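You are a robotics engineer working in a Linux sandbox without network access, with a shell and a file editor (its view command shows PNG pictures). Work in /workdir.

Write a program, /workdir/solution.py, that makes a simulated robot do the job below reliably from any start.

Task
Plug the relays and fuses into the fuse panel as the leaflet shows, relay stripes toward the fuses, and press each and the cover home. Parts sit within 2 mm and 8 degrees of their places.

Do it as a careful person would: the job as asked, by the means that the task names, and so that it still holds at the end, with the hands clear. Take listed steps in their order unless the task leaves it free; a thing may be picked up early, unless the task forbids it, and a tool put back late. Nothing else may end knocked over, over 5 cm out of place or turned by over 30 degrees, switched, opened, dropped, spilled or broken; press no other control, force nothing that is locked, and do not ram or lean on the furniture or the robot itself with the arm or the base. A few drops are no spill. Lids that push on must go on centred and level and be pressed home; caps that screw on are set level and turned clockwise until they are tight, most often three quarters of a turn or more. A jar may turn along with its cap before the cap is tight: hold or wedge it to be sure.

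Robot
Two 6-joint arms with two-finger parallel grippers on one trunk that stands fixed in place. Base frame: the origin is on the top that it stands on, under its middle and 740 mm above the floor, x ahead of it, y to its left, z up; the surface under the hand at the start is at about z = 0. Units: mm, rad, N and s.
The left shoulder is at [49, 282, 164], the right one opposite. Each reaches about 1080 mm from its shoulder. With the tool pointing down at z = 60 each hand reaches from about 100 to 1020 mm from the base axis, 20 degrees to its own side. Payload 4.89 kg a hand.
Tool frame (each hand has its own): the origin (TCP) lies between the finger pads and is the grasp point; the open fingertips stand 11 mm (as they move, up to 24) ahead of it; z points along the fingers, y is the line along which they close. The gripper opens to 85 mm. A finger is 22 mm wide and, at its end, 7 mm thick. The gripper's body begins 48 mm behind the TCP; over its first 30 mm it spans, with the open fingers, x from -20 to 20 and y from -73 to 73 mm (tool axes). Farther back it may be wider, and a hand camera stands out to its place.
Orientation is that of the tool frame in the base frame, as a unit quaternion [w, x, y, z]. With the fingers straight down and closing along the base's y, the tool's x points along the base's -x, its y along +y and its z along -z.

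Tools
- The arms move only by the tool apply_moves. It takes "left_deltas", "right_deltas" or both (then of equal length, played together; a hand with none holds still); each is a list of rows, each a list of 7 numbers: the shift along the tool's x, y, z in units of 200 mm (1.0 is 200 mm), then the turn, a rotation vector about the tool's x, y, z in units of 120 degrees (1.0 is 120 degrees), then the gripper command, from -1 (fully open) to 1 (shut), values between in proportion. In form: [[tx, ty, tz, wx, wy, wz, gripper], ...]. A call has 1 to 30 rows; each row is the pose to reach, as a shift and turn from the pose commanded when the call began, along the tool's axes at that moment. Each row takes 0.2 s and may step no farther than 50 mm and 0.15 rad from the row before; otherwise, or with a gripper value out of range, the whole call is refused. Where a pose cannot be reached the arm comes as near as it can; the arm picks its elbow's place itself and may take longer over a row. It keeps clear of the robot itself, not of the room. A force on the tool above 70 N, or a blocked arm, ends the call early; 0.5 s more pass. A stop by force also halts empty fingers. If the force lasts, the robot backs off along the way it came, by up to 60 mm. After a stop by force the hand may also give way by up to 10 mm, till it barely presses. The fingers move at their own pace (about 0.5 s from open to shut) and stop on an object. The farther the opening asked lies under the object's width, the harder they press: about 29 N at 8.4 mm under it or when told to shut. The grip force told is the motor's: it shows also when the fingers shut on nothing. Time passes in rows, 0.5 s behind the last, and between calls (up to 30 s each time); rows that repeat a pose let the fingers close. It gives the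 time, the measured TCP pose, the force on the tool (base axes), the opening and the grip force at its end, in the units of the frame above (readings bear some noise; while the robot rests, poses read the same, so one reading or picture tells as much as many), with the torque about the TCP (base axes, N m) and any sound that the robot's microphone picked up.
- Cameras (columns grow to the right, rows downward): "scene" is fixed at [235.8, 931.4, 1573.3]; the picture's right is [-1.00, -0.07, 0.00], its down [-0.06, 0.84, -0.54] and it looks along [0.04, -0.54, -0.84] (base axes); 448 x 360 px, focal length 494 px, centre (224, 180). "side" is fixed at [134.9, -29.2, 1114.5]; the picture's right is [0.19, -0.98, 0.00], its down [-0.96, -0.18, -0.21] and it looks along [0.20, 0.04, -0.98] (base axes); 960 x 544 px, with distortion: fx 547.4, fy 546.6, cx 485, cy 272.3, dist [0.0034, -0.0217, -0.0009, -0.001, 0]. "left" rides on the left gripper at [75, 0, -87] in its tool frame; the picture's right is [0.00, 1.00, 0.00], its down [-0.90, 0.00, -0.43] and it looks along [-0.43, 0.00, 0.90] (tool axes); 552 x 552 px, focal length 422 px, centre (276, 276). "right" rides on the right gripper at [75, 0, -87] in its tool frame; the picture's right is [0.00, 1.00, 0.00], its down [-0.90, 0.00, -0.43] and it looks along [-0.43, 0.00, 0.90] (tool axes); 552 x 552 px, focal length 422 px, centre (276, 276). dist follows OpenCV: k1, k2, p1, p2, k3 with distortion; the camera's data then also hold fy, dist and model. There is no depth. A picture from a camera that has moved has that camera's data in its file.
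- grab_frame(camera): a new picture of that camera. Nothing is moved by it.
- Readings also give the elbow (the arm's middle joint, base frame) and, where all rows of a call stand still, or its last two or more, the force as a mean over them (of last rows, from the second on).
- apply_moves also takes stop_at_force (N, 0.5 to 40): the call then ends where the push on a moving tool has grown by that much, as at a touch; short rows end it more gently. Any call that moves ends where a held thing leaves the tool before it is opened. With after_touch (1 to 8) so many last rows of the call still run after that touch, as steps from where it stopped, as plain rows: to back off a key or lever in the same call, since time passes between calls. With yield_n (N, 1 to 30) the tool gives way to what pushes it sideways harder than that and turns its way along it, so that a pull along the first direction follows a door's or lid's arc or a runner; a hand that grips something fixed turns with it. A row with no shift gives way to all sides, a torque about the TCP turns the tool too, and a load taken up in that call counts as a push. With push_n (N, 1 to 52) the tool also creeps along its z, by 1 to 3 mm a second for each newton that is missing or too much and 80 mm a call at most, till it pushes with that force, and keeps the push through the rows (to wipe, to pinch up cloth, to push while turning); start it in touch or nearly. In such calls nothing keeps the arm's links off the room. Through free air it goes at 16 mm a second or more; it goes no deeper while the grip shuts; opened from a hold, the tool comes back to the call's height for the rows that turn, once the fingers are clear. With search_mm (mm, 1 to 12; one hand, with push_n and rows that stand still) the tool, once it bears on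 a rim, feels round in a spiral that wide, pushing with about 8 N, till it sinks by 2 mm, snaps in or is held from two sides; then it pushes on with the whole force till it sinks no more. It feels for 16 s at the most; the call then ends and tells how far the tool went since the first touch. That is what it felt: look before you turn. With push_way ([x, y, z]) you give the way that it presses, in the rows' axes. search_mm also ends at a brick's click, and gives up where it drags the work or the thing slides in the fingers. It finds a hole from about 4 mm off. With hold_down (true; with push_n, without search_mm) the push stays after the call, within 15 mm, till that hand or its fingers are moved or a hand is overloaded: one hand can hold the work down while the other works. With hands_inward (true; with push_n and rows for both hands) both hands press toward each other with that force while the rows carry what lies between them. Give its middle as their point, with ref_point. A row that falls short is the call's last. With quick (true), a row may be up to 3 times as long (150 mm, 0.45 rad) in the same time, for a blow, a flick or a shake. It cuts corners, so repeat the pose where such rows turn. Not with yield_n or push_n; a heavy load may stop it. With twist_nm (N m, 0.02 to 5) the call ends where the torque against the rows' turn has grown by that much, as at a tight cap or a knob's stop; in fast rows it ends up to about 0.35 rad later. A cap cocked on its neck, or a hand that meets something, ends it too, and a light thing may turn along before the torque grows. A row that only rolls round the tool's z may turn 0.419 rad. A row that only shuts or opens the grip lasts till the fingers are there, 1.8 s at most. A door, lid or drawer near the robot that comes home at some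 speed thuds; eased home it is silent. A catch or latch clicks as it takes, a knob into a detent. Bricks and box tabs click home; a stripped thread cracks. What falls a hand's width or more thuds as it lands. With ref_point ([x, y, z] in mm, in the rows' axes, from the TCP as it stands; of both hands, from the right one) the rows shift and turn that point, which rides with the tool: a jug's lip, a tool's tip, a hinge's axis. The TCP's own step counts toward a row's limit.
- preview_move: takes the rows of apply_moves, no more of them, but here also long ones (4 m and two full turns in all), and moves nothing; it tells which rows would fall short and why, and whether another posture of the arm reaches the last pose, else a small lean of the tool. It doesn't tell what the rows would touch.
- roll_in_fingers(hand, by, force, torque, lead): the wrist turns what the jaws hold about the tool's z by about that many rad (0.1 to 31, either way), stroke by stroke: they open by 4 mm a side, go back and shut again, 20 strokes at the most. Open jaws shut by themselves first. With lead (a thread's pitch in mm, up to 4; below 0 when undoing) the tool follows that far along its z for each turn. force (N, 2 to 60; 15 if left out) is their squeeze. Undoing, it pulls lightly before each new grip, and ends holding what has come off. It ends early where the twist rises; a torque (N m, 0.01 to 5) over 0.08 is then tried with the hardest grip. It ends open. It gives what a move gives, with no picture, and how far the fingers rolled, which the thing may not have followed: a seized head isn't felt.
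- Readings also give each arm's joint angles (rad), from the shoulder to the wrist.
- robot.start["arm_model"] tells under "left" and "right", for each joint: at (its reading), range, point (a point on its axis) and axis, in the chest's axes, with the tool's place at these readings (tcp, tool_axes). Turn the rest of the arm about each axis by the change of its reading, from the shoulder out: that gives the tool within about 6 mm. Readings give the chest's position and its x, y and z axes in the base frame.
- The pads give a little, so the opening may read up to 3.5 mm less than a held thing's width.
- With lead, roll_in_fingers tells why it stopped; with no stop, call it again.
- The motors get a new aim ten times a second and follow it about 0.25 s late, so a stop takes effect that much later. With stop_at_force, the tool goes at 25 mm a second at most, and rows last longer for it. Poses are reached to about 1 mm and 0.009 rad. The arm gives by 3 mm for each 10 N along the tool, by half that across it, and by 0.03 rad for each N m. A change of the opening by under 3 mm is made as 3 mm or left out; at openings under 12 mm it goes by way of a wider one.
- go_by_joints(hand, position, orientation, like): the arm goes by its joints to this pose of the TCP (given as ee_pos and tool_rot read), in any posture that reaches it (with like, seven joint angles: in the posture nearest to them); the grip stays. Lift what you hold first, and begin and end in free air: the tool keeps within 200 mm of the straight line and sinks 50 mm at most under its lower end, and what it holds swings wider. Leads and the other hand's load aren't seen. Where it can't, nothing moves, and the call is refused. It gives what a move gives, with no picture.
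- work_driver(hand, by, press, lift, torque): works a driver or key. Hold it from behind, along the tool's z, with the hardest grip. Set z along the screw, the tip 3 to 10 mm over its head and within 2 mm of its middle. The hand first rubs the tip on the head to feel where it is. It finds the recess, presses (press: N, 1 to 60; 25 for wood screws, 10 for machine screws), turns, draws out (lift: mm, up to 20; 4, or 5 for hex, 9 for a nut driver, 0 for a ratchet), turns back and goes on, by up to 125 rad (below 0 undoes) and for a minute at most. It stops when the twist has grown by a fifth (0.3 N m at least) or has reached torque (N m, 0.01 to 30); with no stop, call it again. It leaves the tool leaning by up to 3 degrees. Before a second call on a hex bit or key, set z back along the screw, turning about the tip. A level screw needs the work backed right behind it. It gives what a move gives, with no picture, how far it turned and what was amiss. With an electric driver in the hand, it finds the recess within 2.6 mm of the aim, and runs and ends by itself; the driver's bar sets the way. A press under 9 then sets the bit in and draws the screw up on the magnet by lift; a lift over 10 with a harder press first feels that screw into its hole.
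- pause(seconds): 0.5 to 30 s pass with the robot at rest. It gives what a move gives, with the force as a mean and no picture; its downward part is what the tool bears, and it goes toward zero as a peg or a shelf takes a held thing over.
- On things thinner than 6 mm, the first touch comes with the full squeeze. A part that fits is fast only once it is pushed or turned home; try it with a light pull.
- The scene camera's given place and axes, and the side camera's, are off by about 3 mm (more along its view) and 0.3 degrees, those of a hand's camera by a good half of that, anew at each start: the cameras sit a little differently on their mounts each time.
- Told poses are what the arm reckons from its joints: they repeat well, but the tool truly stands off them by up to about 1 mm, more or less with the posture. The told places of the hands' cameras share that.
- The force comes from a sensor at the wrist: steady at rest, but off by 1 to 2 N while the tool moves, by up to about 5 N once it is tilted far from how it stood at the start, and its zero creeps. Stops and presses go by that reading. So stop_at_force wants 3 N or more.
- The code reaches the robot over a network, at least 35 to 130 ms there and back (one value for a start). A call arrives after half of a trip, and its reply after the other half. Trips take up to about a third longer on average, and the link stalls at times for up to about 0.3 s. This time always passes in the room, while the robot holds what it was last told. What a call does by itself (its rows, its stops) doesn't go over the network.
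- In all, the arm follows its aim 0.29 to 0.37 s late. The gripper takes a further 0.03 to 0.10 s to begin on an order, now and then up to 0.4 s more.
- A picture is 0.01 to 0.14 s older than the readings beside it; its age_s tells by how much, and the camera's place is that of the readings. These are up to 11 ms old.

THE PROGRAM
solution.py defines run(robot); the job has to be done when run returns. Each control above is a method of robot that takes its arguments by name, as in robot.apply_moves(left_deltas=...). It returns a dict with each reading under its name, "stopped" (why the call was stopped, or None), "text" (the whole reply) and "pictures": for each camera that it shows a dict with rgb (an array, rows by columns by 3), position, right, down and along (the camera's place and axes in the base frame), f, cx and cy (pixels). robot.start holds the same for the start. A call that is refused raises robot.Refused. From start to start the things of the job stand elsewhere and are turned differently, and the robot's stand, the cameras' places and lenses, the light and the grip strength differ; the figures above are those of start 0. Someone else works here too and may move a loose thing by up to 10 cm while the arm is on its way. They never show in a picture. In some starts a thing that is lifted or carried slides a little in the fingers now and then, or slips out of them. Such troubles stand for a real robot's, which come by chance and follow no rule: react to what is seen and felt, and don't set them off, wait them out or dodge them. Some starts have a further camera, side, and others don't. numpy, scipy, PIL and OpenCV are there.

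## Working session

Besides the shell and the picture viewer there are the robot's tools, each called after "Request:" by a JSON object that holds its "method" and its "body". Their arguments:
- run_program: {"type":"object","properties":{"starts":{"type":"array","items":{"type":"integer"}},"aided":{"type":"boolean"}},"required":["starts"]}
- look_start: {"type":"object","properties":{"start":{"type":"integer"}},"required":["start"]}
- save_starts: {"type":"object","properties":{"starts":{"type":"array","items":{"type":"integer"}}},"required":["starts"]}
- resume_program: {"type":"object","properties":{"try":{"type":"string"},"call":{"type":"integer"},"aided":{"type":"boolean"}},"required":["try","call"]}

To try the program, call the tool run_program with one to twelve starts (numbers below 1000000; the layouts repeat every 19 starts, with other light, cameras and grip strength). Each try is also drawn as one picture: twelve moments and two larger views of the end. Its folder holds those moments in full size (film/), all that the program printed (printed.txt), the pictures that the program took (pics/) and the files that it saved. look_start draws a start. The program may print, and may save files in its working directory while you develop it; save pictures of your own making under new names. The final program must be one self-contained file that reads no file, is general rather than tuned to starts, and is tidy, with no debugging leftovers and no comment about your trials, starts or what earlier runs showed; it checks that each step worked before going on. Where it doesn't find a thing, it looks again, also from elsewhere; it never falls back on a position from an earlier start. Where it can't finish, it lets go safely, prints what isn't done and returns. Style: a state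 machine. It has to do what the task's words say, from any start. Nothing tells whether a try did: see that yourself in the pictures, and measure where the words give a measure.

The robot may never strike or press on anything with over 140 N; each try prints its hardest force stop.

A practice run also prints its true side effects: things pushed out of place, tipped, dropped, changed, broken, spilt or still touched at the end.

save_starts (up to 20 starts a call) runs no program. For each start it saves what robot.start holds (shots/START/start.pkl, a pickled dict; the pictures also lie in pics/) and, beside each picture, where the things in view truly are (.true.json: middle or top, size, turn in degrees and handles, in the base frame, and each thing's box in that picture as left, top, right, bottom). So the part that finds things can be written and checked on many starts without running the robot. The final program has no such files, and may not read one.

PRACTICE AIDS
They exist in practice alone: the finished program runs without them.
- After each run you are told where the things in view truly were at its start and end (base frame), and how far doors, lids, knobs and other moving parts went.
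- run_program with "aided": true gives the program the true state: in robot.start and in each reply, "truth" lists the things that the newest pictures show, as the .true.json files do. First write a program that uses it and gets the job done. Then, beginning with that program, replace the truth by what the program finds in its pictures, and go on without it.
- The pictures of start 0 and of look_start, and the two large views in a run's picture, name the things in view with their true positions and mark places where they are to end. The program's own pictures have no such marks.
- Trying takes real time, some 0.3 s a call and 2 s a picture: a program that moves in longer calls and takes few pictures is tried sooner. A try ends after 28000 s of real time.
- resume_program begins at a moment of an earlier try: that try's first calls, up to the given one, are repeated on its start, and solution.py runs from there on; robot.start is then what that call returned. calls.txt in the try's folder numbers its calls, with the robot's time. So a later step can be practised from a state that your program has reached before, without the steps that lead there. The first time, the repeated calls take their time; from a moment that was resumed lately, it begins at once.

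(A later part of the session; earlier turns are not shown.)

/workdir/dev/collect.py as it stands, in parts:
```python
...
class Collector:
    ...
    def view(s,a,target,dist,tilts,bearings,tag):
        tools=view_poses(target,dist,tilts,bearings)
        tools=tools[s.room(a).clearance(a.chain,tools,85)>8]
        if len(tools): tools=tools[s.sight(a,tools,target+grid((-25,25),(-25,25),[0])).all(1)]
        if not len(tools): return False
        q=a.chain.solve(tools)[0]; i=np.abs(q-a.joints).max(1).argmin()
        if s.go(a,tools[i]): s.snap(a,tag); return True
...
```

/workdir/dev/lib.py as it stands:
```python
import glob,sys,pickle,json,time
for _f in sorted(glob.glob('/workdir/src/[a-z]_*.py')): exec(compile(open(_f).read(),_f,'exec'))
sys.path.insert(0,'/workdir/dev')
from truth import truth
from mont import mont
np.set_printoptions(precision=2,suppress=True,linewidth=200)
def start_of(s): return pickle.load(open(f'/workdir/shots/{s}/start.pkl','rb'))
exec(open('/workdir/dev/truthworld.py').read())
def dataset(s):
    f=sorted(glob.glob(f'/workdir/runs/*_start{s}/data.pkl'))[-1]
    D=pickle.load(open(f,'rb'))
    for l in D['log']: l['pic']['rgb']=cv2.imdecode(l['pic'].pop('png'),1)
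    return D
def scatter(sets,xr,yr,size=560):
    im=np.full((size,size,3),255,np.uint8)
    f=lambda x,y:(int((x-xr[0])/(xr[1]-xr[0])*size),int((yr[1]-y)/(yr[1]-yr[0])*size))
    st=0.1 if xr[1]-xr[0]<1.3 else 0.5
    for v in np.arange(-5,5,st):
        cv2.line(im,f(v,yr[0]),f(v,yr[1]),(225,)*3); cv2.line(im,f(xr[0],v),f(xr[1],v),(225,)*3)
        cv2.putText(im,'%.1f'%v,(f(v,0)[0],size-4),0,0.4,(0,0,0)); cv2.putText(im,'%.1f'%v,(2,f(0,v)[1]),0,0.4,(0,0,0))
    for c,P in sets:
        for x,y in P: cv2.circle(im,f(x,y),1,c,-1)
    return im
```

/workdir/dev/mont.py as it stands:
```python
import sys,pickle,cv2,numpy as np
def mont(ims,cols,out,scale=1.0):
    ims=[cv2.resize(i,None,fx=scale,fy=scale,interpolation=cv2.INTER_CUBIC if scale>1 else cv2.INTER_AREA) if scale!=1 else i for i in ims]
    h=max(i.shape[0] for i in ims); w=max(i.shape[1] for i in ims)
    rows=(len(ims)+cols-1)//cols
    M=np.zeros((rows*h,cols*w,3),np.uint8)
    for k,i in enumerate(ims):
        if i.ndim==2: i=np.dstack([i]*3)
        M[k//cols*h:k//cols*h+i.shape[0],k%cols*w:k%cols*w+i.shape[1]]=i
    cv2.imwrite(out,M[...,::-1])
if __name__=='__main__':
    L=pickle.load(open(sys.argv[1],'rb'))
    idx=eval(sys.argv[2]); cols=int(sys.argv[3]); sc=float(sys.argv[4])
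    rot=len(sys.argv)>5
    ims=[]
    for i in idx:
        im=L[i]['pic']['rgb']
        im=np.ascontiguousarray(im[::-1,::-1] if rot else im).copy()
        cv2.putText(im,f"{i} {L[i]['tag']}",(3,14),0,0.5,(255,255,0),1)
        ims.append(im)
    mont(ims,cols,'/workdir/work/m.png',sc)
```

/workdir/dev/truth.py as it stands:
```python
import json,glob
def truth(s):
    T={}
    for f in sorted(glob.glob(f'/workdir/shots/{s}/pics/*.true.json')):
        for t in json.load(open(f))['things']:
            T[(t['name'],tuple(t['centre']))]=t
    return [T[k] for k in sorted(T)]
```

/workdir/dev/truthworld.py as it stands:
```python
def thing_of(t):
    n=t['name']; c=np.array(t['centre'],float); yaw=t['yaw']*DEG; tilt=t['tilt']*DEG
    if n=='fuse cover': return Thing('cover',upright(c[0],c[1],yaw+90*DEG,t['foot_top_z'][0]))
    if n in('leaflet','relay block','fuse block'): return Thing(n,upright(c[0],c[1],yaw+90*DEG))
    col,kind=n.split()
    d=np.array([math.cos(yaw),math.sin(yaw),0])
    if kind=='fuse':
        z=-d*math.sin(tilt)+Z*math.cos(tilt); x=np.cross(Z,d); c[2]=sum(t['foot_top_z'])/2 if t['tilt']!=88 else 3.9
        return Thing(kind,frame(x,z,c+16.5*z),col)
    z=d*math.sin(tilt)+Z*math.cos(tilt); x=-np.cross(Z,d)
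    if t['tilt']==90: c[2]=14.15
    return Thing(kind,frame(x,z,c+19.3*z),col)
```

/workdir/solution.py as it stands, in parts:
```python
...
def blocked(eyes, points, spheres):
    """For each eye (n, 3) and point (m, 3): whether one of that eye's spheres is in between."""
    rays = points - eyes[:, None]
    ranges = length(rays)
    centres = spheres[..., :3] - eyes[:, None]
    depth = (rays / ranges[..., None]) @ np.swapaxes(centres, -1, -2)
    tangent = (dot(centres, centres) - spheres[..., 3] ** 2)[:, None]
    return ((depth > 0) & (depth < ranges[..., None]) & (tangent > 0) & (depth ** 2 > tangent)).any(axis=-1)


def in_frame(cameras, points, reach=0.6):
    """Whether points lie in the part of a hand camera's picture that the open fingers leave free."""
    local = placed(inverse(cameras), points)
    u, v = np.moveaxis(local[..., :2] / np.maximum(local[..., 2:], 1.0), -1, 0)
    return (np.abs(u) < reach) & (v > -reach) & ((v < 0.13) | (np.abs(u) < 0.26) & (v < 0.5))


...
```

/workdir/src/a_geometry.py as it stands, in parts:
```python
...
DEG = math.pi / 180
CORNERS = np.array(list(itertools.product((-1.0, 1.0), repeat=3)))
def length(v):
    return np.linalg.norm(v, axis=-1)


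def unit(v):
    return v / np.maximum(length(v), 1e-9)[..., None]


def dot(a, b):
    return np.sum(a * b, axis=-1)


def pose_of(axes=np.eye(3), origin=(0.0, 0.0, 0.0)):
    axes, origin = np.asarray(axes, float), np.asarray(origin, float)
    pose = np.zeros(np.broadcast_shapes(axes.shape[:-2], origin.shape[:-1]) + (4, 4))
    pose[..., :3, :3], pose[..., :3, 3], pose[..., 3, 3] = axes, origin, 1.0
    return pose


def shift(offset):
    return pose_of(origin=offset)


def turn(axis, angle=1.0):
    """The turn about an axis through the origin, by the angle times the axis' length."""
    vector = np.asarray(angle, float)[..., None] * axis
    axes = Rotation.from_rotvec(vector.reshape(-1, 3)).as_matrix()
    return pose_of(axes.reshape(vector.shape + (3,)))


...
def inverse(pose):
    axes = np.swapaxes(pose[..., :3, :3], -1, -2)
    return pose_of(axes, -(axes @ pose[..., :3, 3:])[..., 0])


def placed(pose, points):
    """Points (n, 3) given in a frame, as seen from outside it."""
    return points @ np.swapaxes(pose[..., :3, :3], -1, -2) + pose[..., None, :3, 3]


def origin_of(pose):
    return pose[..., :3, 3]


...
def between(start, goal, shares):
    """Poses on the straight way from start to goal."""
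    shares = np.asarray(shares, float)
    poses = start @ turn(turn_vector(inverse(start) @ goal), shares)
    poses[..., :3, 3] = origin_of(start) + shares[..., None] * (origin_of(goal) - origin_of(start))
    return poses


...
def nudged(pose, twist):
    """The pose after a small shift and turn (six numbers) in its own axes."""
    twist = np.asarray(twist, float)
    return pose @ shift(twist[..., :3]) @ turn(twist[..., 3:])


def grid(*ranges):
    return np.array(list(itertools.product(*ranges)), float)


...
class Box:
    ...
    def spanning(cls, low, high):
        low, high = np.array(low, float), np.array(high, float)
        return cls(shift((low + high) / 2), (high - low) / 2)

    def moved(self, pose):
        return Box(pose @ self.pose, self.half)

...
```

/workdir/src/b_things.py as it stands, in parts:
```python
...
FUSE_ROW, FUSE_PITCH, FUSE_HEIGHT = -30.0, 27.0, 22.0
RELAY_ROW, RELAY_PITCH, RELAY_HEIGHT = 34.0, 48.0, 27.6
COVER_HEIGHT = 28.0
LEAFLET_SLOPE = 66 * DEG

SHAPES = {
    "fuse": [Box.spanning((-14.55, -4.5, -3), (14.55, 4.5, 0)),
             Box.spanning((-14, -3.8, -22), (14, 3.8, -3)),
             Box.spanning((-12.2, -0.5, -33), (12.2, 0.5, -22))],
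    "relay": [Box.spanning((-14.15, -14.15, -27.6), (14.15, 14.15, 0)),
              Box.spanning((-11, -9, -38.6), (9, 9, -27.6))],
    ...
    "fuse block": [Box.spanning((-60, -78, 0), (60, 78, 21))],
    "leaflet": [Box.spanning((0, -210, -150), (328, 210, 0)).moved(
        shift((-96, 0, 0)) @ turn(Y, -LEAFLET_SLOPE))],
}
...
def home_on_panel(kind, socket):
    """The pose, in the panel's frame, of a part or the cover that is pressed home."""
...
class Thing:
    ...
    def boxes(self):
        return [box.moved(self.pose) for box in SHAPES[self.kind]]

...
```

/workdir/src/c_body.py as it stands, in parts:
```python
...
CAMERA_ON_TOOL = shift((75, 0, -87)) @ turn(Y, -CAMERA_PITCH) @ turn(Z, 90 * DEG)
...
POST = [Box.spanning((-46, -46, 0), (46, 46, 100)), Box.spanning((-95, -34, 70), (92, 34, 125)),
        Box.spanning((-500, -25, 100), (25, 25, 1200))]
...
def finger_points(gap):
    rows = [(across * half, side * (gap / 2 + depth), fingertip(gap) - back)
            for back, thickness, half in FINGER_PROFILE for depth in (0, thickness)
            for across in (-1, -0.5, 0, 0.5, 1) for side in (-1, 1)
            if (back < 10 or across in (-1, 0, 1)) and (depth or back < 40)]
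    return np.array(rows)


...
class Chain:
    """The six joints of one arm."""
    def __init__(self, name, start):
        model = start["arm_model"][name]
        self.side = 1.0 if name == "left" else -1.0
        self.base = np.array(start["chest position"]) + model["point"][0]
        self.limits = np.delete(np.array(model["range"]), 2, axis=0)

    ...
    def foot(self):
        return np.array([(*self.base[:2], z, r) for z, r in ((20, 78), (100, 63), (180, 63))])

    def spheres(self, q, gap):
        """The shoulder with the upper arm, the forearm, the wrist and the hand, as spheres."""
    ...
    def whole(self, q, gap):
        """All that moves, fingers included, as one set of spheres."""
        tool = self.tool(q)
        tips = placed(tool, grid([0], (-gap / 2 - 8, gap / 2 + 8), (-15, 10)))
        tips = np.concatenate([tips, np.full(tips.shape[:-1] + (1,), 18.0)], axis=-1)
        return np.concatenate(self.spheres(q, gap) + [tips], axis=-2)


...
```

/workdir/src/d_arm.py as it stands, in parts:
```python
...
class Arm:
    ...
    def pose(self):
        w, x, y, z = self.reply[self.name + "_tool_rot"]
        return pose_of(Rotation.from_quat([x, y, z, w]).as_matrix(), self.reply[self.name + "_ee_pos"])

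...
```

View /workdir/work/m.png

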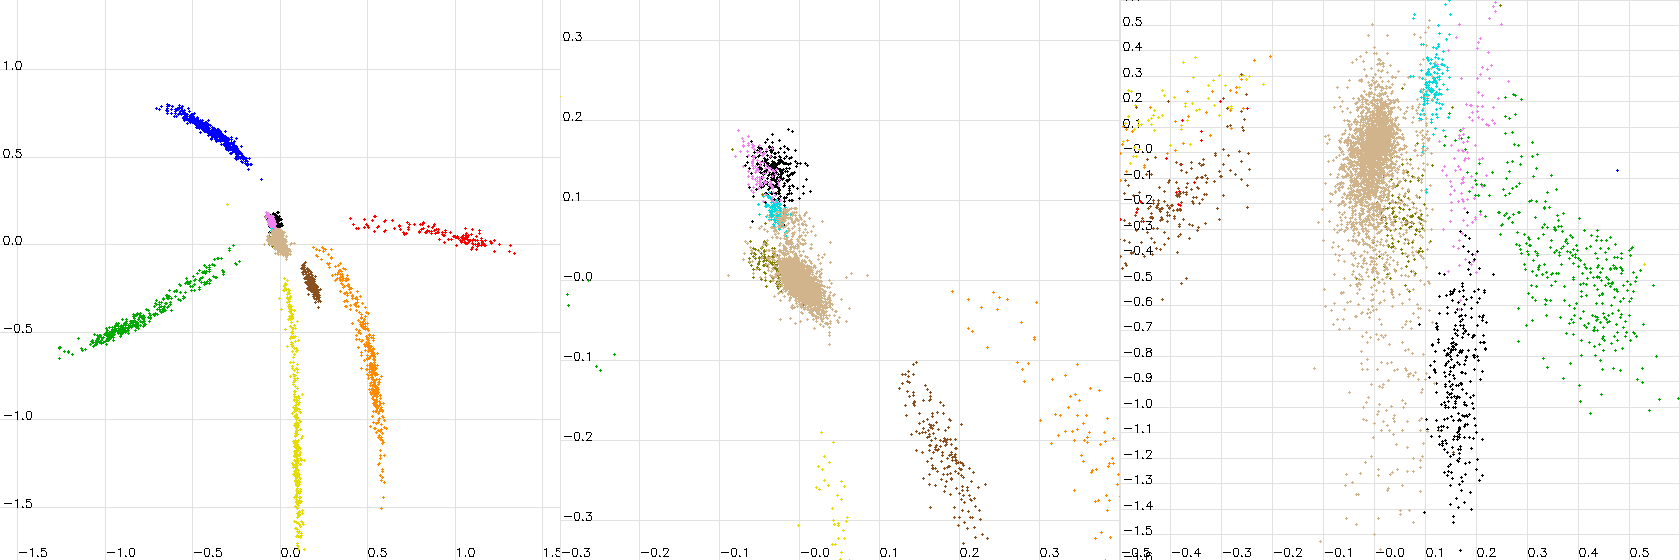

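```bash
cd /workdir/src
cat > e_picture.py <<'E'
# --------------------------------------------------------------------------------------
# Pictures
# --------------------------------------------------------------------------------------

# Each tone is a line through the plane of log(red / green) and log(blue / green), both taken
# relative to the table's, with a tolerance and a range of log brightness. Glare moves a colour
# along its line toward grey.
TONES = {
    "blue": ([(-0.15, 0.42), (-0.3, 0.57), (-0.65, 0.79), (-1.0, 0.9)], 0.05, (-9, 9)),
    "green": ([(-0.2, -0.02), (-0.5, -0.22), (-0.9, -0.47), (-1.5, -0.7)], 0.02, (-9, 9)),
    "yellow": ([(0.03, -0.2), (0.07, -0.5), (0.12, -2.0)], 0.015, (-9, 9)),
    "orange": ([(0.19, -0.02), (0.38, -0.27), (0.5, -0.7), (0.62, -1.7)], 0.015, (-9, 9)),
    "red": ([(0.3, 0.13), (0.8, 0.09), (1.6, -0.06)], 0.02, (-9, 9)),
    "black": ([(-0.02, 0.05), (-0.035, 0.16)], 0.06, (-9, -0.55)),
    "white": ([(-0.03, 0.08), (-0.04, 0.11)], 0.022, (-0.45, 9)),
    "metal": ([(-0.04, 0.11), (-0.07, 0.19)], 0.03, (-0.7, 9)),
    "wood": ([(0.12, -0.11), (0.22, -0.33), (0.3, -0.5)], 0.015, (-9, 9)),
    "grey": ([(-0.04, 0.14), (-0.08, 0.22)], 0.035, (-1.2, 9)),
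    "smoke": ([(-0.045, 0.015), (-0.05, 0.04)], 0.015, (-9, -0.05)),
    "table": ([(-0.012, 0.018), (0.035, -0.05)], 0.025, (-0.9, 9)),
}
FAR = 5000.0


def ramp(value, start, end):
    return np.clip((value - start) / (end - start), 0, 1)


def log_colours(rgb):
    """The two log colour ratios and the log brightness of each pixel."""
    logs = np.log(cv2.GaussianBlur(rgb.astype(np.float32), (0, 0), 0.9) + 8)
    return logs[..., ::2] - logs[..., 1:2], logs.mean(axis=-1)


def table_colour(shots):
    """The colour ratios and the brightness of the table as one camera shows it."""
    samples = np.vstack([np.dstack(log_colours(shot["rgb"]))[:330:6, ::6].reshape(-1, 3) for shot in shots])
    samples = samples[(length(samples[:, :2] - (0.05, -0.12)) < 0.22) & (samples[:, 2] > 4.0)]
    colour = np.median(samples, axis=0)
    for radius in (0.12, 0.08, 0.05, 0.04, 0.03):
        colour = np.median(samples[length(samples[:, :2] - colour[:2]) < radius], axis=0)
    return colour


def entry_depth(box, eye, rays):
    """How far along each ray a box begins, FAR where the ray misses it."""
    start = (eye - origin_of(box.pose)) @ box.pose[:3, :3]
    way = rays @ box.pose[:3, :3]
    way = np.where(np.abs(way) < 1e-9, 1e-9, way)
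    near, far = (-box.half * np.sign(way) - start) / way, (box.half * np.sign(way) - start) / way
    near, far = near.max(axis=-1), far.min(axis=-1)
    return np.where((near < far) & (near > 0), near, FAR)


def blocked(eyes, points, spheres):
    """For each eye (n, 3) and point (m, 3): whether one of that eye's spheres is in between."""
    rays = points - eyes[:, None]
    ranges = length(rays)
    centres = spheres[..., :3] - eyes[:, None]
    depth = (rays / ranges[..., None]) @ np.swapaxes(centres, -1, -2)
    tangent = (dot(centres, centres) - spheres[..., 3] ** 2)[:, None]
    return ((depth > 0) & (depth < ranges[..., None]) & (tangent > 0) & (depth ** 2 > tangent)).any(axis=-1)


def in_frame(cameras, points):
    """Whether points lie in the part of a hand camera's picture that the open fingers leave free."""
    local = placed(inverse(cameras), points)
    u, v = np.moveaxis(local[..., :2] / np.maximum(local[..., 2:], 1.0), -1, 0)
    return (np.abs(u) < 0.6) & (v > -0.6) & ((v < 0.13) | (np.abs(u) < 0.26) & (v < 0.5))


def sample(image, pixels, border=0.0):
    """The image's values at pixel positions (n, m, 2)."""
    return cv2.remap(image, (pixels - 0.5).astype(np.float32), None, cv2.INTER_LINEAR,
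                     borderMode=cv2.BORDER_CONSTANT, borderValue=border)


class Picture:
    """A hand camera's picture, with what the robot and known things hide in it."""

    def __init__(self, shot, colour, camera_error, gap, robot_spheres):
        self.rgb, self.focal, self.centre = shot["rgb"], shot["f"], np.array([shot["cx"], shot["cy"]])
        axes = Rotation.from_matrix(np.array([shot["right"], shot["down"], shot["along"]]).T).as_matrix()
        self.told = pose_of(axes, shot["position"])
        self.camera = nudged(self.told, camera_error)
        self.chroma, self.light = log_colours(self.rgb)
        self.chroma -= colour[:2]
        table = length(self.chroma) < 0.04
        self.light -= np.median(self.light[table]) if table.mean() > 0.08 else colour[2]
        self.layers = {}
        self.robot_depth = self.depth = self.draw_robot(gap, robot_spheres)
        self.hide([])

    @property
    def eye(self):
        return origin_of(self.camera)

    def pixels(self, local):
        return self.centre + self.focal * local[..., :2] / np.maximum(local[..., 2:], 1.0)

    def project(self, points):
        local = placed(inverse(self.camera), points)
        return self.pixels(local), local[..., 2]

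    def draw_robot(self, gap, spheres):
        depth = np.full(self.light.shape, FAR, np.float32)
        centres, depths = self.project(spheres[:, :3])
        for index in np.argsort(-depths):
            radius, distance = spheres[index, 3], depths[index]
            if distance > 1.2 * radius:
                size = self.focal * radius / math.sqrt(distance ** 2 - radius ** 2)
                cv2.circle(depth, np.int32(centres[index]), int(size), float(distance - radius / 2), -1)
        for side in (-1, 1):
            finger = np.vstack([finger_points(gap), grid((-20, 20), (side * gap / 2, side * 75), (-35, -60))])
            finger = placed(inverse(CAMERA_ON_TOOL), finger[finger[:, 1] * side > 0])
            hull = cv2.convexHull(np.int32(self.pixels(finger)))
            cv2.fillConvexPoly(depth, hull, 0.0)
            cv2.polylines(depth, [hull], True, 0.0, 7)
        depth[-22:] = 0
        return depth

    def hide(self, things):
        """Notes how far one can see at each pixel, with these things in the way."""
        self.depth = self.robot_depth.copy()
        size = np.array(self.light.shape[::-1])
        for box in POST + [box for thing in things for box in thing.boxes()]:
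            corners, depths = self.project(box.corners())
            if depths.max() < 1:
                continue
            low, high = (corners.min(axis=0), corners.max(axis=0) + 1) if depths.min() > 1 else (0 * size, size)
            (left, top), (right, bottom) = np.clip([low, high], 0, size).astype(int)
            if right > left + 2 and bottom > top + 2:
                pixels = np.dstack(np.meshgrid(np.arange(left + 1, right, 2), np.arange(top + 1, bottom, 2)))
                rays = np.dstack([(pixels - self.centre) / self.focal, np.ones(pixels.shape[:2])])
                depth = entry_depth(box, self.eye, rays @ self.camera[:3, :3].T).astype(np.float32)
                window = self.depth[top:bottom, left:right]
                np.minimum(window, cv2.resize(depth, window.shape[::-1], interpolation=cv2.INTER_NEAREST), window)

    def shows(self, points, slack=4.0):
        """Whether each of the points (n, m, 3) is in plain view."""
        pixels, depths = self.project(points)
        return sample(self.depth, pixels) > np.maximum(depths - slack, 1.0)

    def tone(self, name):
        """How well each pixel matches a tone, from 0 to 1."""
        if name not in self.layers:
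            line, tolerance, (darkest, brightest) = TONES[name]
            line = np.array(line, np.float32)
            chroma = cv2.GaussianBlur(self.chroma, (0, 0), 1.5) if name in ("white", "smoke") else self.chroma
            u, v = cv2.split(chroma)
            miss = np.inf
            for start, way in zip(line, np.diff(line, axis=0)):
                share = np.clip(((u - start[0]) * way[0] + (v - start[1]) * way[1]) / (way @ way), 0, 1)
                nearest = start[0] + share * way[0], start[1] + share * way[1]
                spread = tolerance + 0.1 * cv2.magnitude(*nearest)
                miss = np.minimum(miss, cv2.magnitude(u - nearest[0], v - nearest[1]) / spread)
            self.layers[name] = (np.exp(-0.25 * miss ** 2 - 0.04 * miss ** 4)
                                 * ramp(self.light, darkest - 0.2, darkest + 0.1)
                                 * ramp(self.light, brightest + 0.25, brightest - 0.1)).astype(np.float32)
        return self.layers[name]

    def edges(self):
        """The structure tensor, scaled so that every clear edge answers with about 1."""
        if "edges" not in self.layers:
            channels = np.dstack([self.light, 0.8 * self.chroma])
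            du, dv = (cv2.Sobel(channels, cv2.CV_32F, *order, scale=0.125) for order in ((1, 0), (0, 1)))
            tensor = np.dstack([dot(du, du), dot(du, dv), dot(dv, dv)])
            strongest = cv2.dilate(np.sqrt(tensor[..., 0] + tensor[..., 2]), np.ones((5, 5), np.uint8))
            self.layers["edges"] = tensor / (cv2.blur(strongest, (3, 3))[..., None] + 0.02) ** 2
        return self.layers["edges"]


E
cat > f_fit.py <<'E'
# --------------------------------------------------------------------------------------
# Fitting the things' shapes to pictures
# --------------------------------------------------------------------------------------

PIN_PLACES = [(8.4, 0), (-7.7, 0), (0, 8.4), (0, -8.4)]
# The middle and the half sizes of each slot in the panel's top.
SLOTS = np.array([(FUSE_ROW + x, home_on_panel("fuse", n)[1, 3], 5.3, 1.8) for n in range(8) for x in (-8.2, 8.2)]
                 + [(RELAY_ROW + x, home_on_panel("relay", n)[1, 3] + y, *((1.6, 4.35) if x > 0 else (4.35, 1.6)))
                    for n in range(5) for x, y in PIN_PLACES])


class Figure:
    """What a thing looks like: a box of one tone, and marks of other tones on or near it."""

    def __init__(self, box, tone=None, marks=(), spacing=5.0, fringe=1.6):
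        self.box, self.tone, self.marks, self.fringe = box, tone, marks, fringe
        counts = np.clip(np.round(2 * box.half / spacing), 2, 9).astype(int)
        steps = [((np.arange(n) + 0.5) * 2 / n - 1) for n in counts]
        faces, edges = [], []
        for axis, sign in itertools.product(range(3), (-1, 1)):
            spots = grid(*[[sign] if other == axis else steps[other][::2] - steps[other][::2].mean()
                           for other in range(3)])
            area = np.prod(np.delete(box.half, axis)) / len(spots)
            faces += [(*spot * box.half, *sign * area * np.eye(3)[axis]) for spot in spots]
        for axis, first, second in itertools.product(range(3), (-1, 1), (-1, 1)):
            along, a, b = np.roll(np.eye(3), -axis, axis=0)
            edges += [(*(step * along + first * a + second * b) * box.half,
                       *along * box.half[axis] / counts[axis], *first * a, *second * b) for step in steps[axis]]
        self.face_points, self.face_areas = np.hsplit(np.array(faces), 2)
        self.edge_points, self.edge_steps, *self.edge_normals = np.hsplit(np.array(edges), 4)

    def agreement(self, picture, poses, colour):
        """How well the thing at each pose explains a picture, from 0 to about 0.9."""
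        local = inverse(picture.camera) @ poses @ self.box.pose
        eye = origin_of(inverse(local))[:, None]
        body = picture.tone(self.tone or colour)

        def mean(values, weights, pixels, points):
            seen = sample(picture.depth, pixels) > np.maximum(points[..., 2] - 4, 1)
            values = np.where(seen, values, 0.4)
            return (np.sum(values * weights, axis=1) + 0.4e-3) / (np.sum(weights, axis=1) + 1e-3)

        points = placed(local, self.face_points)
        pixels = picture.pixels(points)
        facing = np.maximum(dot(unit(eye - self.face_points), self.face_areas), 0)
        fill = mean(sample(body, pixels), facing, pixels, points)

        points = placed(local, self.edge_points)
        pixels = picture.pixels(points)
        step = picture.pixels(placed(local, self.edge_points + self.edge_steps)) - pixels
        extent, normal = length(step), unit(step[..., ::-1] * (1, -1))
        normal *= np.sign(dot(normal, pixels - picture.pixels(origin_of(local))[:, None]))[..., None]
        first, second = (dot(eye - self.edge_points, normals) > 0 for normals in self.edge_normals)
        reach = normal * (self.fringe * picture.focal / np.maximum(points[..., 2:], 1.0))
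        outline = mean(sample(body, pixels - reach) - sample(body, pixels + reach),
                       extent * (first ^ second), pixels, points)
        tensor = sample(picture.edges(), pixels)
        across = dot(tensor, np.dstack([normal[..., 0] ** 2, 2 * normal.prod(axis=-1), normal[..., 1] ** 2]))
        edges = mean(np.sqrt(np.maximum(across, 0)), extent * ((first ^ second) + 0.4 * (first & second)),
                     pixels, points)

        marks = []
        for tone, spots in self.marks:
            spots = placed(inverse(self.box.pose), spots)
            way = eye - spots
            way = np.where(np.abs(way) < 1e-6, 1e-6, way)
            near, far = ((sign * np.sign(way) * self.box.half - spots) / way for sign in (-1, 1))
            behind = (near.max(axis=-1) < far.min(axis=-1)) & (far.min(axis=-1) > 0)
            points = placed(local, spots)
            pixels = picture.pixels(points)
            marks.append(mean(np.where(behind, 0.5, sample(picture.tone(tone), pixels)),
                              np.where(behind, 0.3, 1.0), pixels, points))
        return 0.22 * fill + 0.28 * outline + 0.3 * edges + 0.2 * (np.mean(marks, axis=0) if marks else edges)


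FIGURES = {
    "fuse": Figure(Box.spanning((-13.7, -4, -22), (13.7, 4, 0)), spacing=4.0, marks=[
        ("metal", grid((-10.2, -6.2, 6.2, 10.2), [0], (-24.5, -27.5, -30.5)))]),
    "relay": Figure(Box.spanning((-13.8, -13.8, -27), (13.8, 13.8, 0)), marks=[
        ("metal", np.array([(x, y, z) for x, y in PIN_PLACES for z in (-30.5, -33.5, -36.5)])),
        ("black", np.array([(*point, -26.6) for a in (-9, 0, 9) for b in (-14.2, 14.2)
                            for point in ((a, b), (b, a))]))]),
    "cover": Figure(SHAPES["cover"][0], "smoke", spacing=12.0, fringe=3.0),
    "panel": Figure(SHAPES["panel"][0], "grey", spacing=12.0, fringe=3.0, marks=[
        ("black", np.c_[SLOTS[:, :2], np.full(len(SLOTS), 0.1)]),
        ("white", grid((7.5, 14.5), (np.arange(5) - 2) * RELAY_PITCH, [0.1]))]),
    "relay block": Figure(SHAPES["relay block"][0], "wood", spacing=12.0, fringe=3.0),
    "fuse block": Figure(SHAPES["fuse block"][0], "wood", spacing=12.0, fringe=3.0),
    "leaflet": Figure(LEAFLET_BOARD, "white", spacing=20.0, fringe=5.0),
}
RANDOM = np.random.default_rng(0)


class Fitter:
    """Searches for the pose of one thing that agrees best with some pictures."""

    def __init__(self, kind, colour, pictures):
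        self.figure, self.colour, self.pictures = FIGURES[kind], colour, pictures
        self.pivot = origin_of(self.figure.box.pose)

    def score(self, poses):
        chunks = np.array_split(poses, 1 + len(poses) // 1500)
        return np.concatenate([np.mean([self.figure.agreement(picture, chunk, self.colour)
                                        for picture in self.pictures], axis=0) for chunk in chunks])

    def best(self, poses, count):
        return poses[np.argsort(-self.score(poses))[:count]]

    def climb(self, poses, spread, rounds=9, brood=40, axes=np.eye(3)):
        """Improves each pose by ever smaller random shifts and turns; returns the best and its score.

        The spread gives the first size of the three shifts and the three turns along the axes.
        """
        def varied(twists):
            middles = placed(poses, self.pivot[None])
            return (shift(middles + twists[..., :3] @ axes.T) @ turn(twists[..., 3:] @ axes.T)
                    @ shift(-middles) @ poses[:, None])

        for number, scale in enumerate(np.geomspace(1, 0.08, rounds)):
            twists = RANDOM.normal(size=(len(poses), brood // 2, 6)) * scale * np.array(spread)
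            twists = np.concatenate([twists, -twists], axis=1)
            scores = self.score(varied(twists).reshape(-1, 4, 4)).reshape(len(poses), -1)
            weights = np.exp(-np.argsort(np.argsort(-scores)) / (0.06 * brood))[..., None]
            poses = varied(np.sum(twists * weights, axis=1, keepdims=True) / weights.sum(axis=1, keepdims=True))[:, 0]
            if number >= 2:
                poses = self.best(poses, (len(poses) + 1) // 2)
        scores = self.score(poses)
        return poses[scores.argmax()], scores.max()


E
python3 - <<'E'
s=open('b_things.py').read()
s=s.replace('''LEAFLET_SLOPE = 66 * DEG
''','''ON_LEAFLET = shift((-96, 0, 0)) @ turn(Y, -66 * DEG)
LEAFLET_BOARD = Box.spanning((0, -210, -2), (290, 210, 0)).moved(ON_LEAFLET)
''')
s=s.replace('''[Box.spanning((0, -210, -150), (328, 210, 0)).moved(
        shift((-96, 0, 0)) @ turn(Y, -LEAFLET_SLOPE))],''','''[Box.spanning((0, -210, -150), (290, 210, 0)).moved(ON_LEAFLET)],''')
open('b_things.py','w').write(s)
E
cat >> /workdir/dev/lib.py <<'E'
def load(s):
    D=dataset(s); ch={h:Chain(h,D['start']) for h in('left','right')}
    col={h:table_colour([l['pic'] for l in D['log'] if l['cam']==h and l['tag']=='survey']) for h in ch}
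    def pic(i):
        l=D['log'][i]; h=l['cam']; o='left' if h=='right' else 'right'
        sp=np.vstack([ch[h].foot(),ch[o].foot(),ch[o].whole(l['q'][o],l['gap'][o]),*ch[h].spheres(l['q'][h],85)[:2]])
        return Picture(l['pic'],col[h],np.zeros(6),l['gap'][h],sp)
    D['pic']=pic; return D
def draw(im,p,boxes,c=(0,255,0),k=1,off=(0,0)):
    for b in boxes:
        uv,d=p.project(b.corners()); uv=((uv-off)*k-0.5)*16
        for i,j in itertools.combinations(range(8),2):
            if np.abs(CORNERS[i]-CORNERS[j]).sum()==2 and min(d[i],d[j])>5: cv2.line(im,np.int32(uv[i]),np.int32(uv[j]),c,1,cv2.LINE_AA,4)
    return im
E
cat > /tmp/t7.py <<'E'
exec(open('/workdir/dev/lib.py').read())
ims=[]
for s,idx in ((5,(0,11,12)),(12,(8,))):
  D=load(s); lf=[thing_of(t) for t in D['truth'] if t['name']=='leaflet']
  for i in idx:
    t0=time.time(); p=D['pic'](i); t1=time.time()
    im=p.rgb.copy(); im[p.depth<200]//=2
    draw(im,p,[LEAFLET_BOARD.moved(lf[0].pose)])
    g=lambda *a:np.uint8(255*np.dstack([p.tone(n) for n in a]))
    ims+=[im,g('black','white','grey'),g('wood','smoke','table'),np.maximum(g('orange','green','blue'),g('yellow','yellow','red'))]
    t2=time.time(); e=p.edges(); ims.append(np.uint8(255*np.clip(np.sqrt(e[...,0]+e[...,2]),0,1))); print(t1-t0,t2-t1,time.time()-t2)
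mont(ims,5,'work/m.png',0.7)
E
cd /workdir; python3 /tmp/t7.py
```

```text
0.03685760498046875 0.0592191219329834 0.028296232223510742
0.030212879180908203 0.0416417121887207 0.0327000617980957
0.029558897018432617 0.04198002815246582 0.030024290084838867
0.04617595672607422 0.05246591567993164 0.03249406814575195
```

View /workdir/work/m.png

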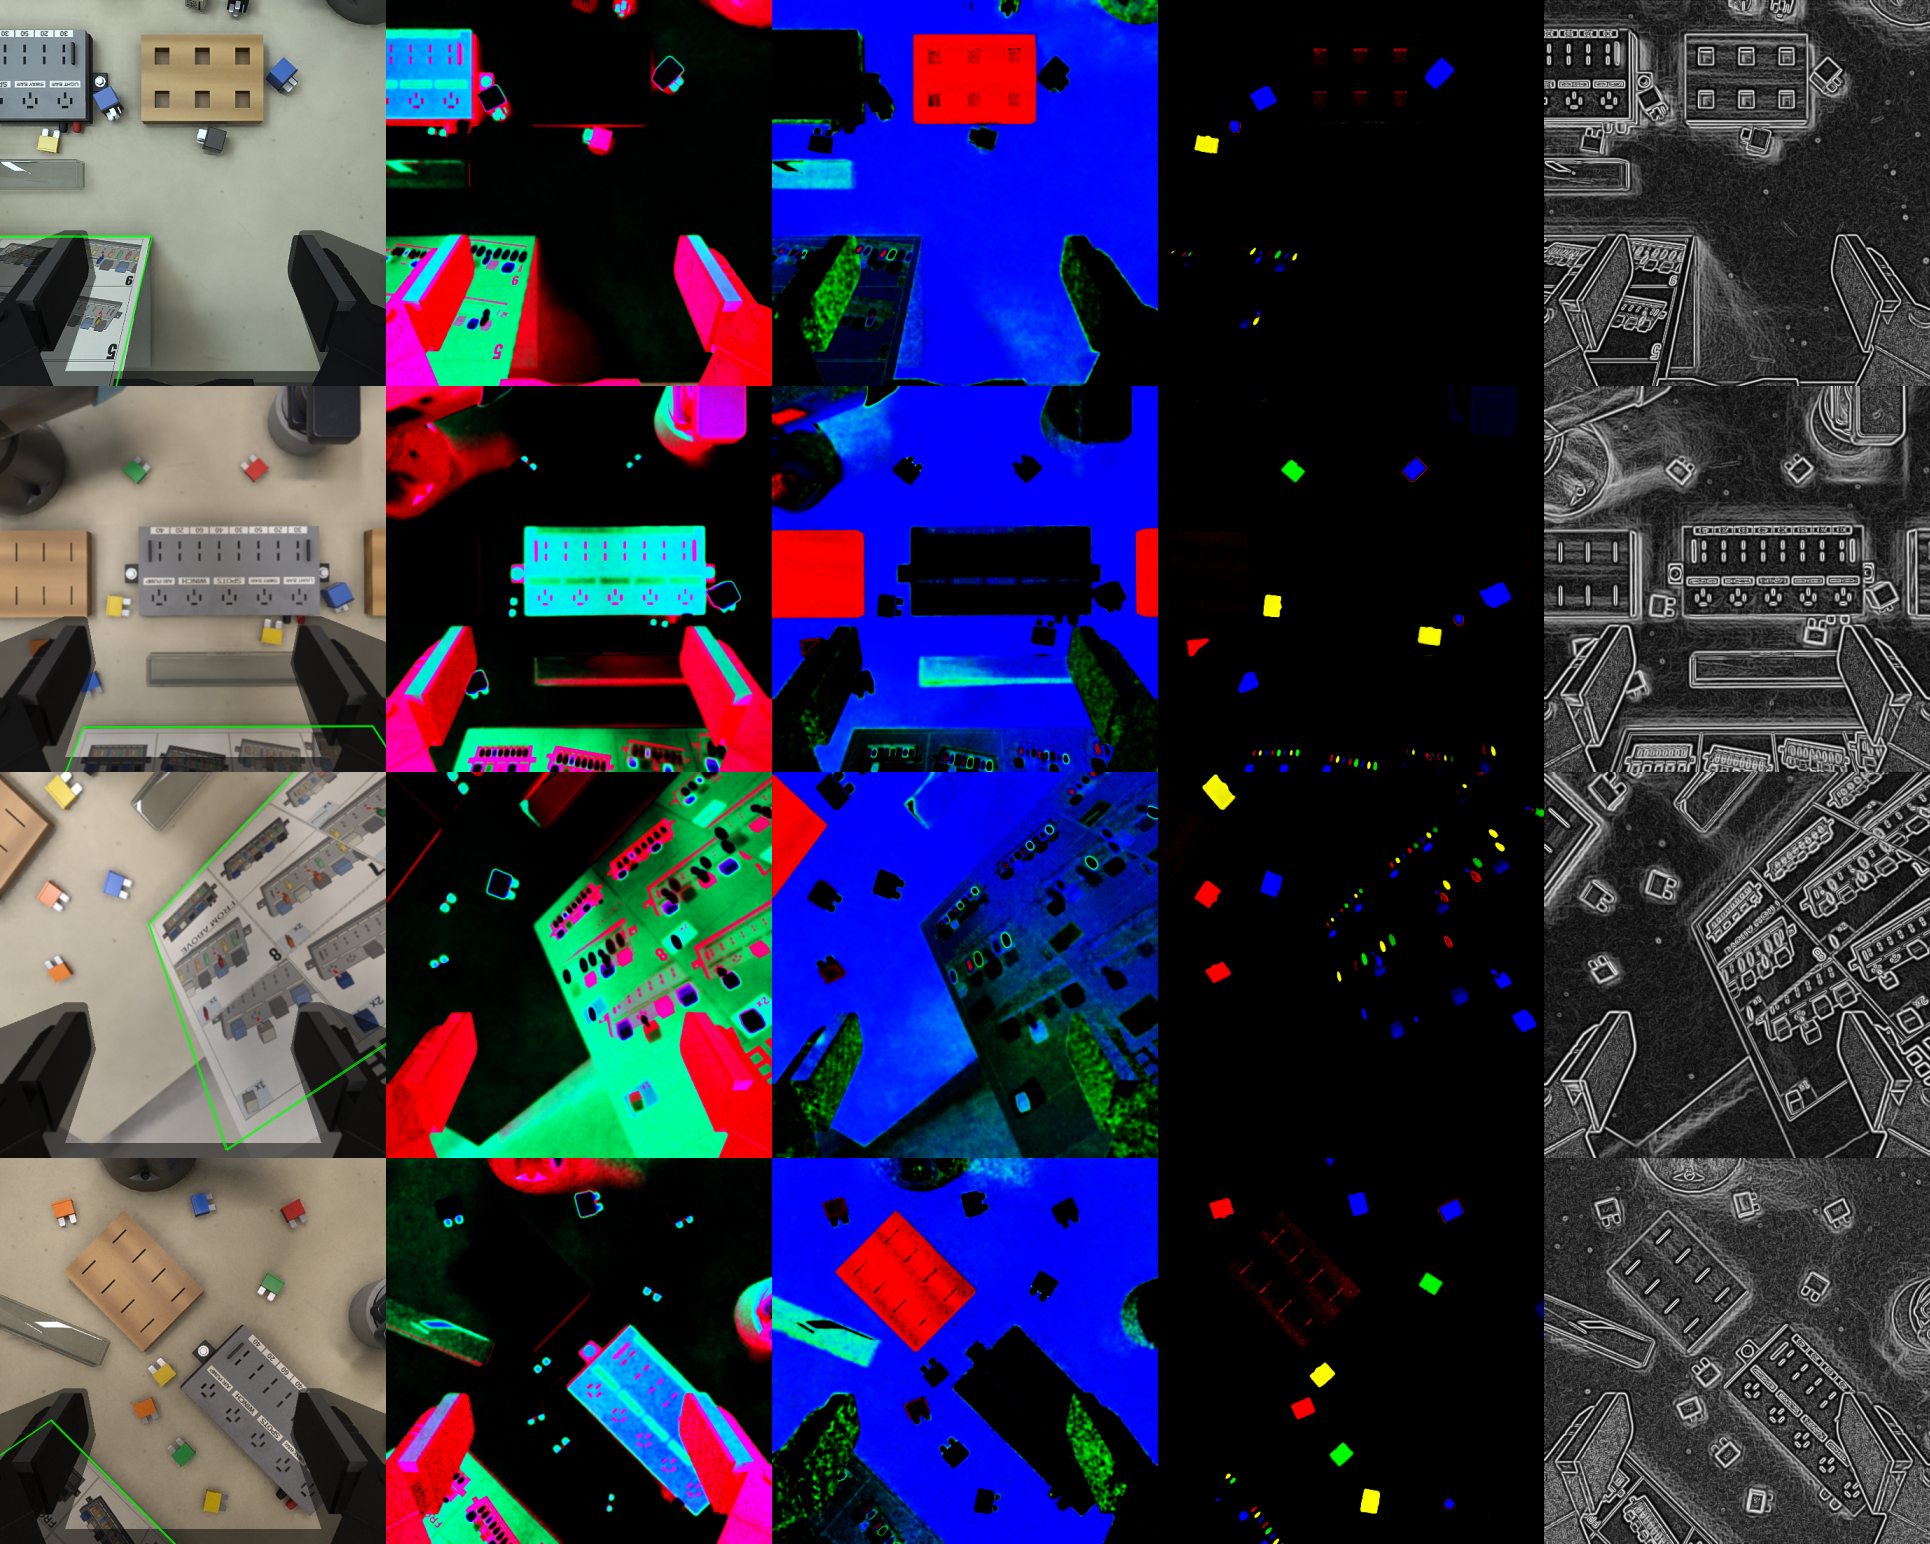

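```bash
cd /workdir/src
python3 - <<'E'
s=open('e_picture.py').read()
s=s.replace('"black": ([(-0.02, 0.05), (-0.035, 0.16)], 0.06, (-9, -0.55)),','"black": ([(-0.025, 0.11), (-0.035, 0.16)], 0.03, (-9, -0.5)),')
s=s.replace('"smoke": ([(-0.045, 0.015), (-0.05, 0.04)], 0.015, (-9, -0.05)),','"smoke": ([(-0.02, -0.005), (-0.05, 0.04)], 0.025, (-1.3, 9)),')
s=s.replace('''brightest - 0.1)).astype(np.float32)
''','''brightest - 0.1)).astype(np.float32)
            if name == "smoke":
                self.layers[name] *= ramp(self.table_light() - self.light, 0.08, 0.3)
''')
s=s.replace('''    def edges(self):''','''    def table_light(self):
        """The brightness of the bare table around each pixel."""
        bare = cv2.erode(np.where(self.tone("table") > 0.6, self.light, -0.5), np.ones((5, 5), np.uint8))
        return cv2.blur(cv2.dilate(bare, np.ones((71, 71), np.uint8)), (41, 41))

    def edges(self):''')
open('e_picture.py','w').write(s)
E
cat > /tmp/t8.py <<'E'
exec(open('/workdir/dev/lib.py').read())
data=[]
for s in (0,5,12,9):
    D=load(s); lf=[thing_of(t) for t in D['truth'] if t['name']=='leaflet'][0]
    data.append((lf,[D['pic'](i) for i,l in enumerate(D['log']) if l['tag']=='survey']))
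res=[]
for sl in (66,67,68,69,70):
  for L in (280,285,290):
    for x0 in (-98,-96,-94):
        FIGURES['leaflet']=Figure(Box.spanning((0,-210,-2),(L,210,0)).moved(shift((x0,0,0))@turn(Y,-sl*DEG)),'white',spacing=20.,fringe=5.)
        res.append((np.mean([Fitter('leaflet','',P).score(lf.pose[None])[0] for lf,P in data]),sl,L,x0))
print(sorted(res)[::-1][:6])
E
cd /workdir; python3 /tmp/t8.py
```

```text
[(np.float64(0.4150975404198907), 66, 285, -96), (np.float64(0.41502390960034974), 66, 280, -96), (np.float64(0.41467620349104256), 67, 280, -96), (np.float64(0.41456859254442624), 66, 290, -96), (np.float64(0.41427345925023196), 70, 285, -96), (np.float64(0.41409441108067835), 67, 290, -96)]
```

```bash
cd /workdir; cat > /tmp/t9.py <<'E'
exec(open('/workdir/dev/lib.py').read())
D=load(5); lf=[thing_of(t) for t in D['truth'] if t['name']=='leaflet'][0]; ims=[]
for i in (8,15,10):
    p=D['pic'](i); im=p.rgb.copy()
    for sl,L,c in ((62,300,(255,0,0)),(66,290,(0,255,0))):
        draw(im,p,[Box.spanning((0,-210,-0.1),(L,210,0)).moved(lf.pose@shift((-96,0,0))@turn(Y,-sl*DEG))],c)
    ims.append(im)
mont(ims,3,'work/m.png',1)
E
python3 /tmp/t9.py
```

```text
(no output)
```

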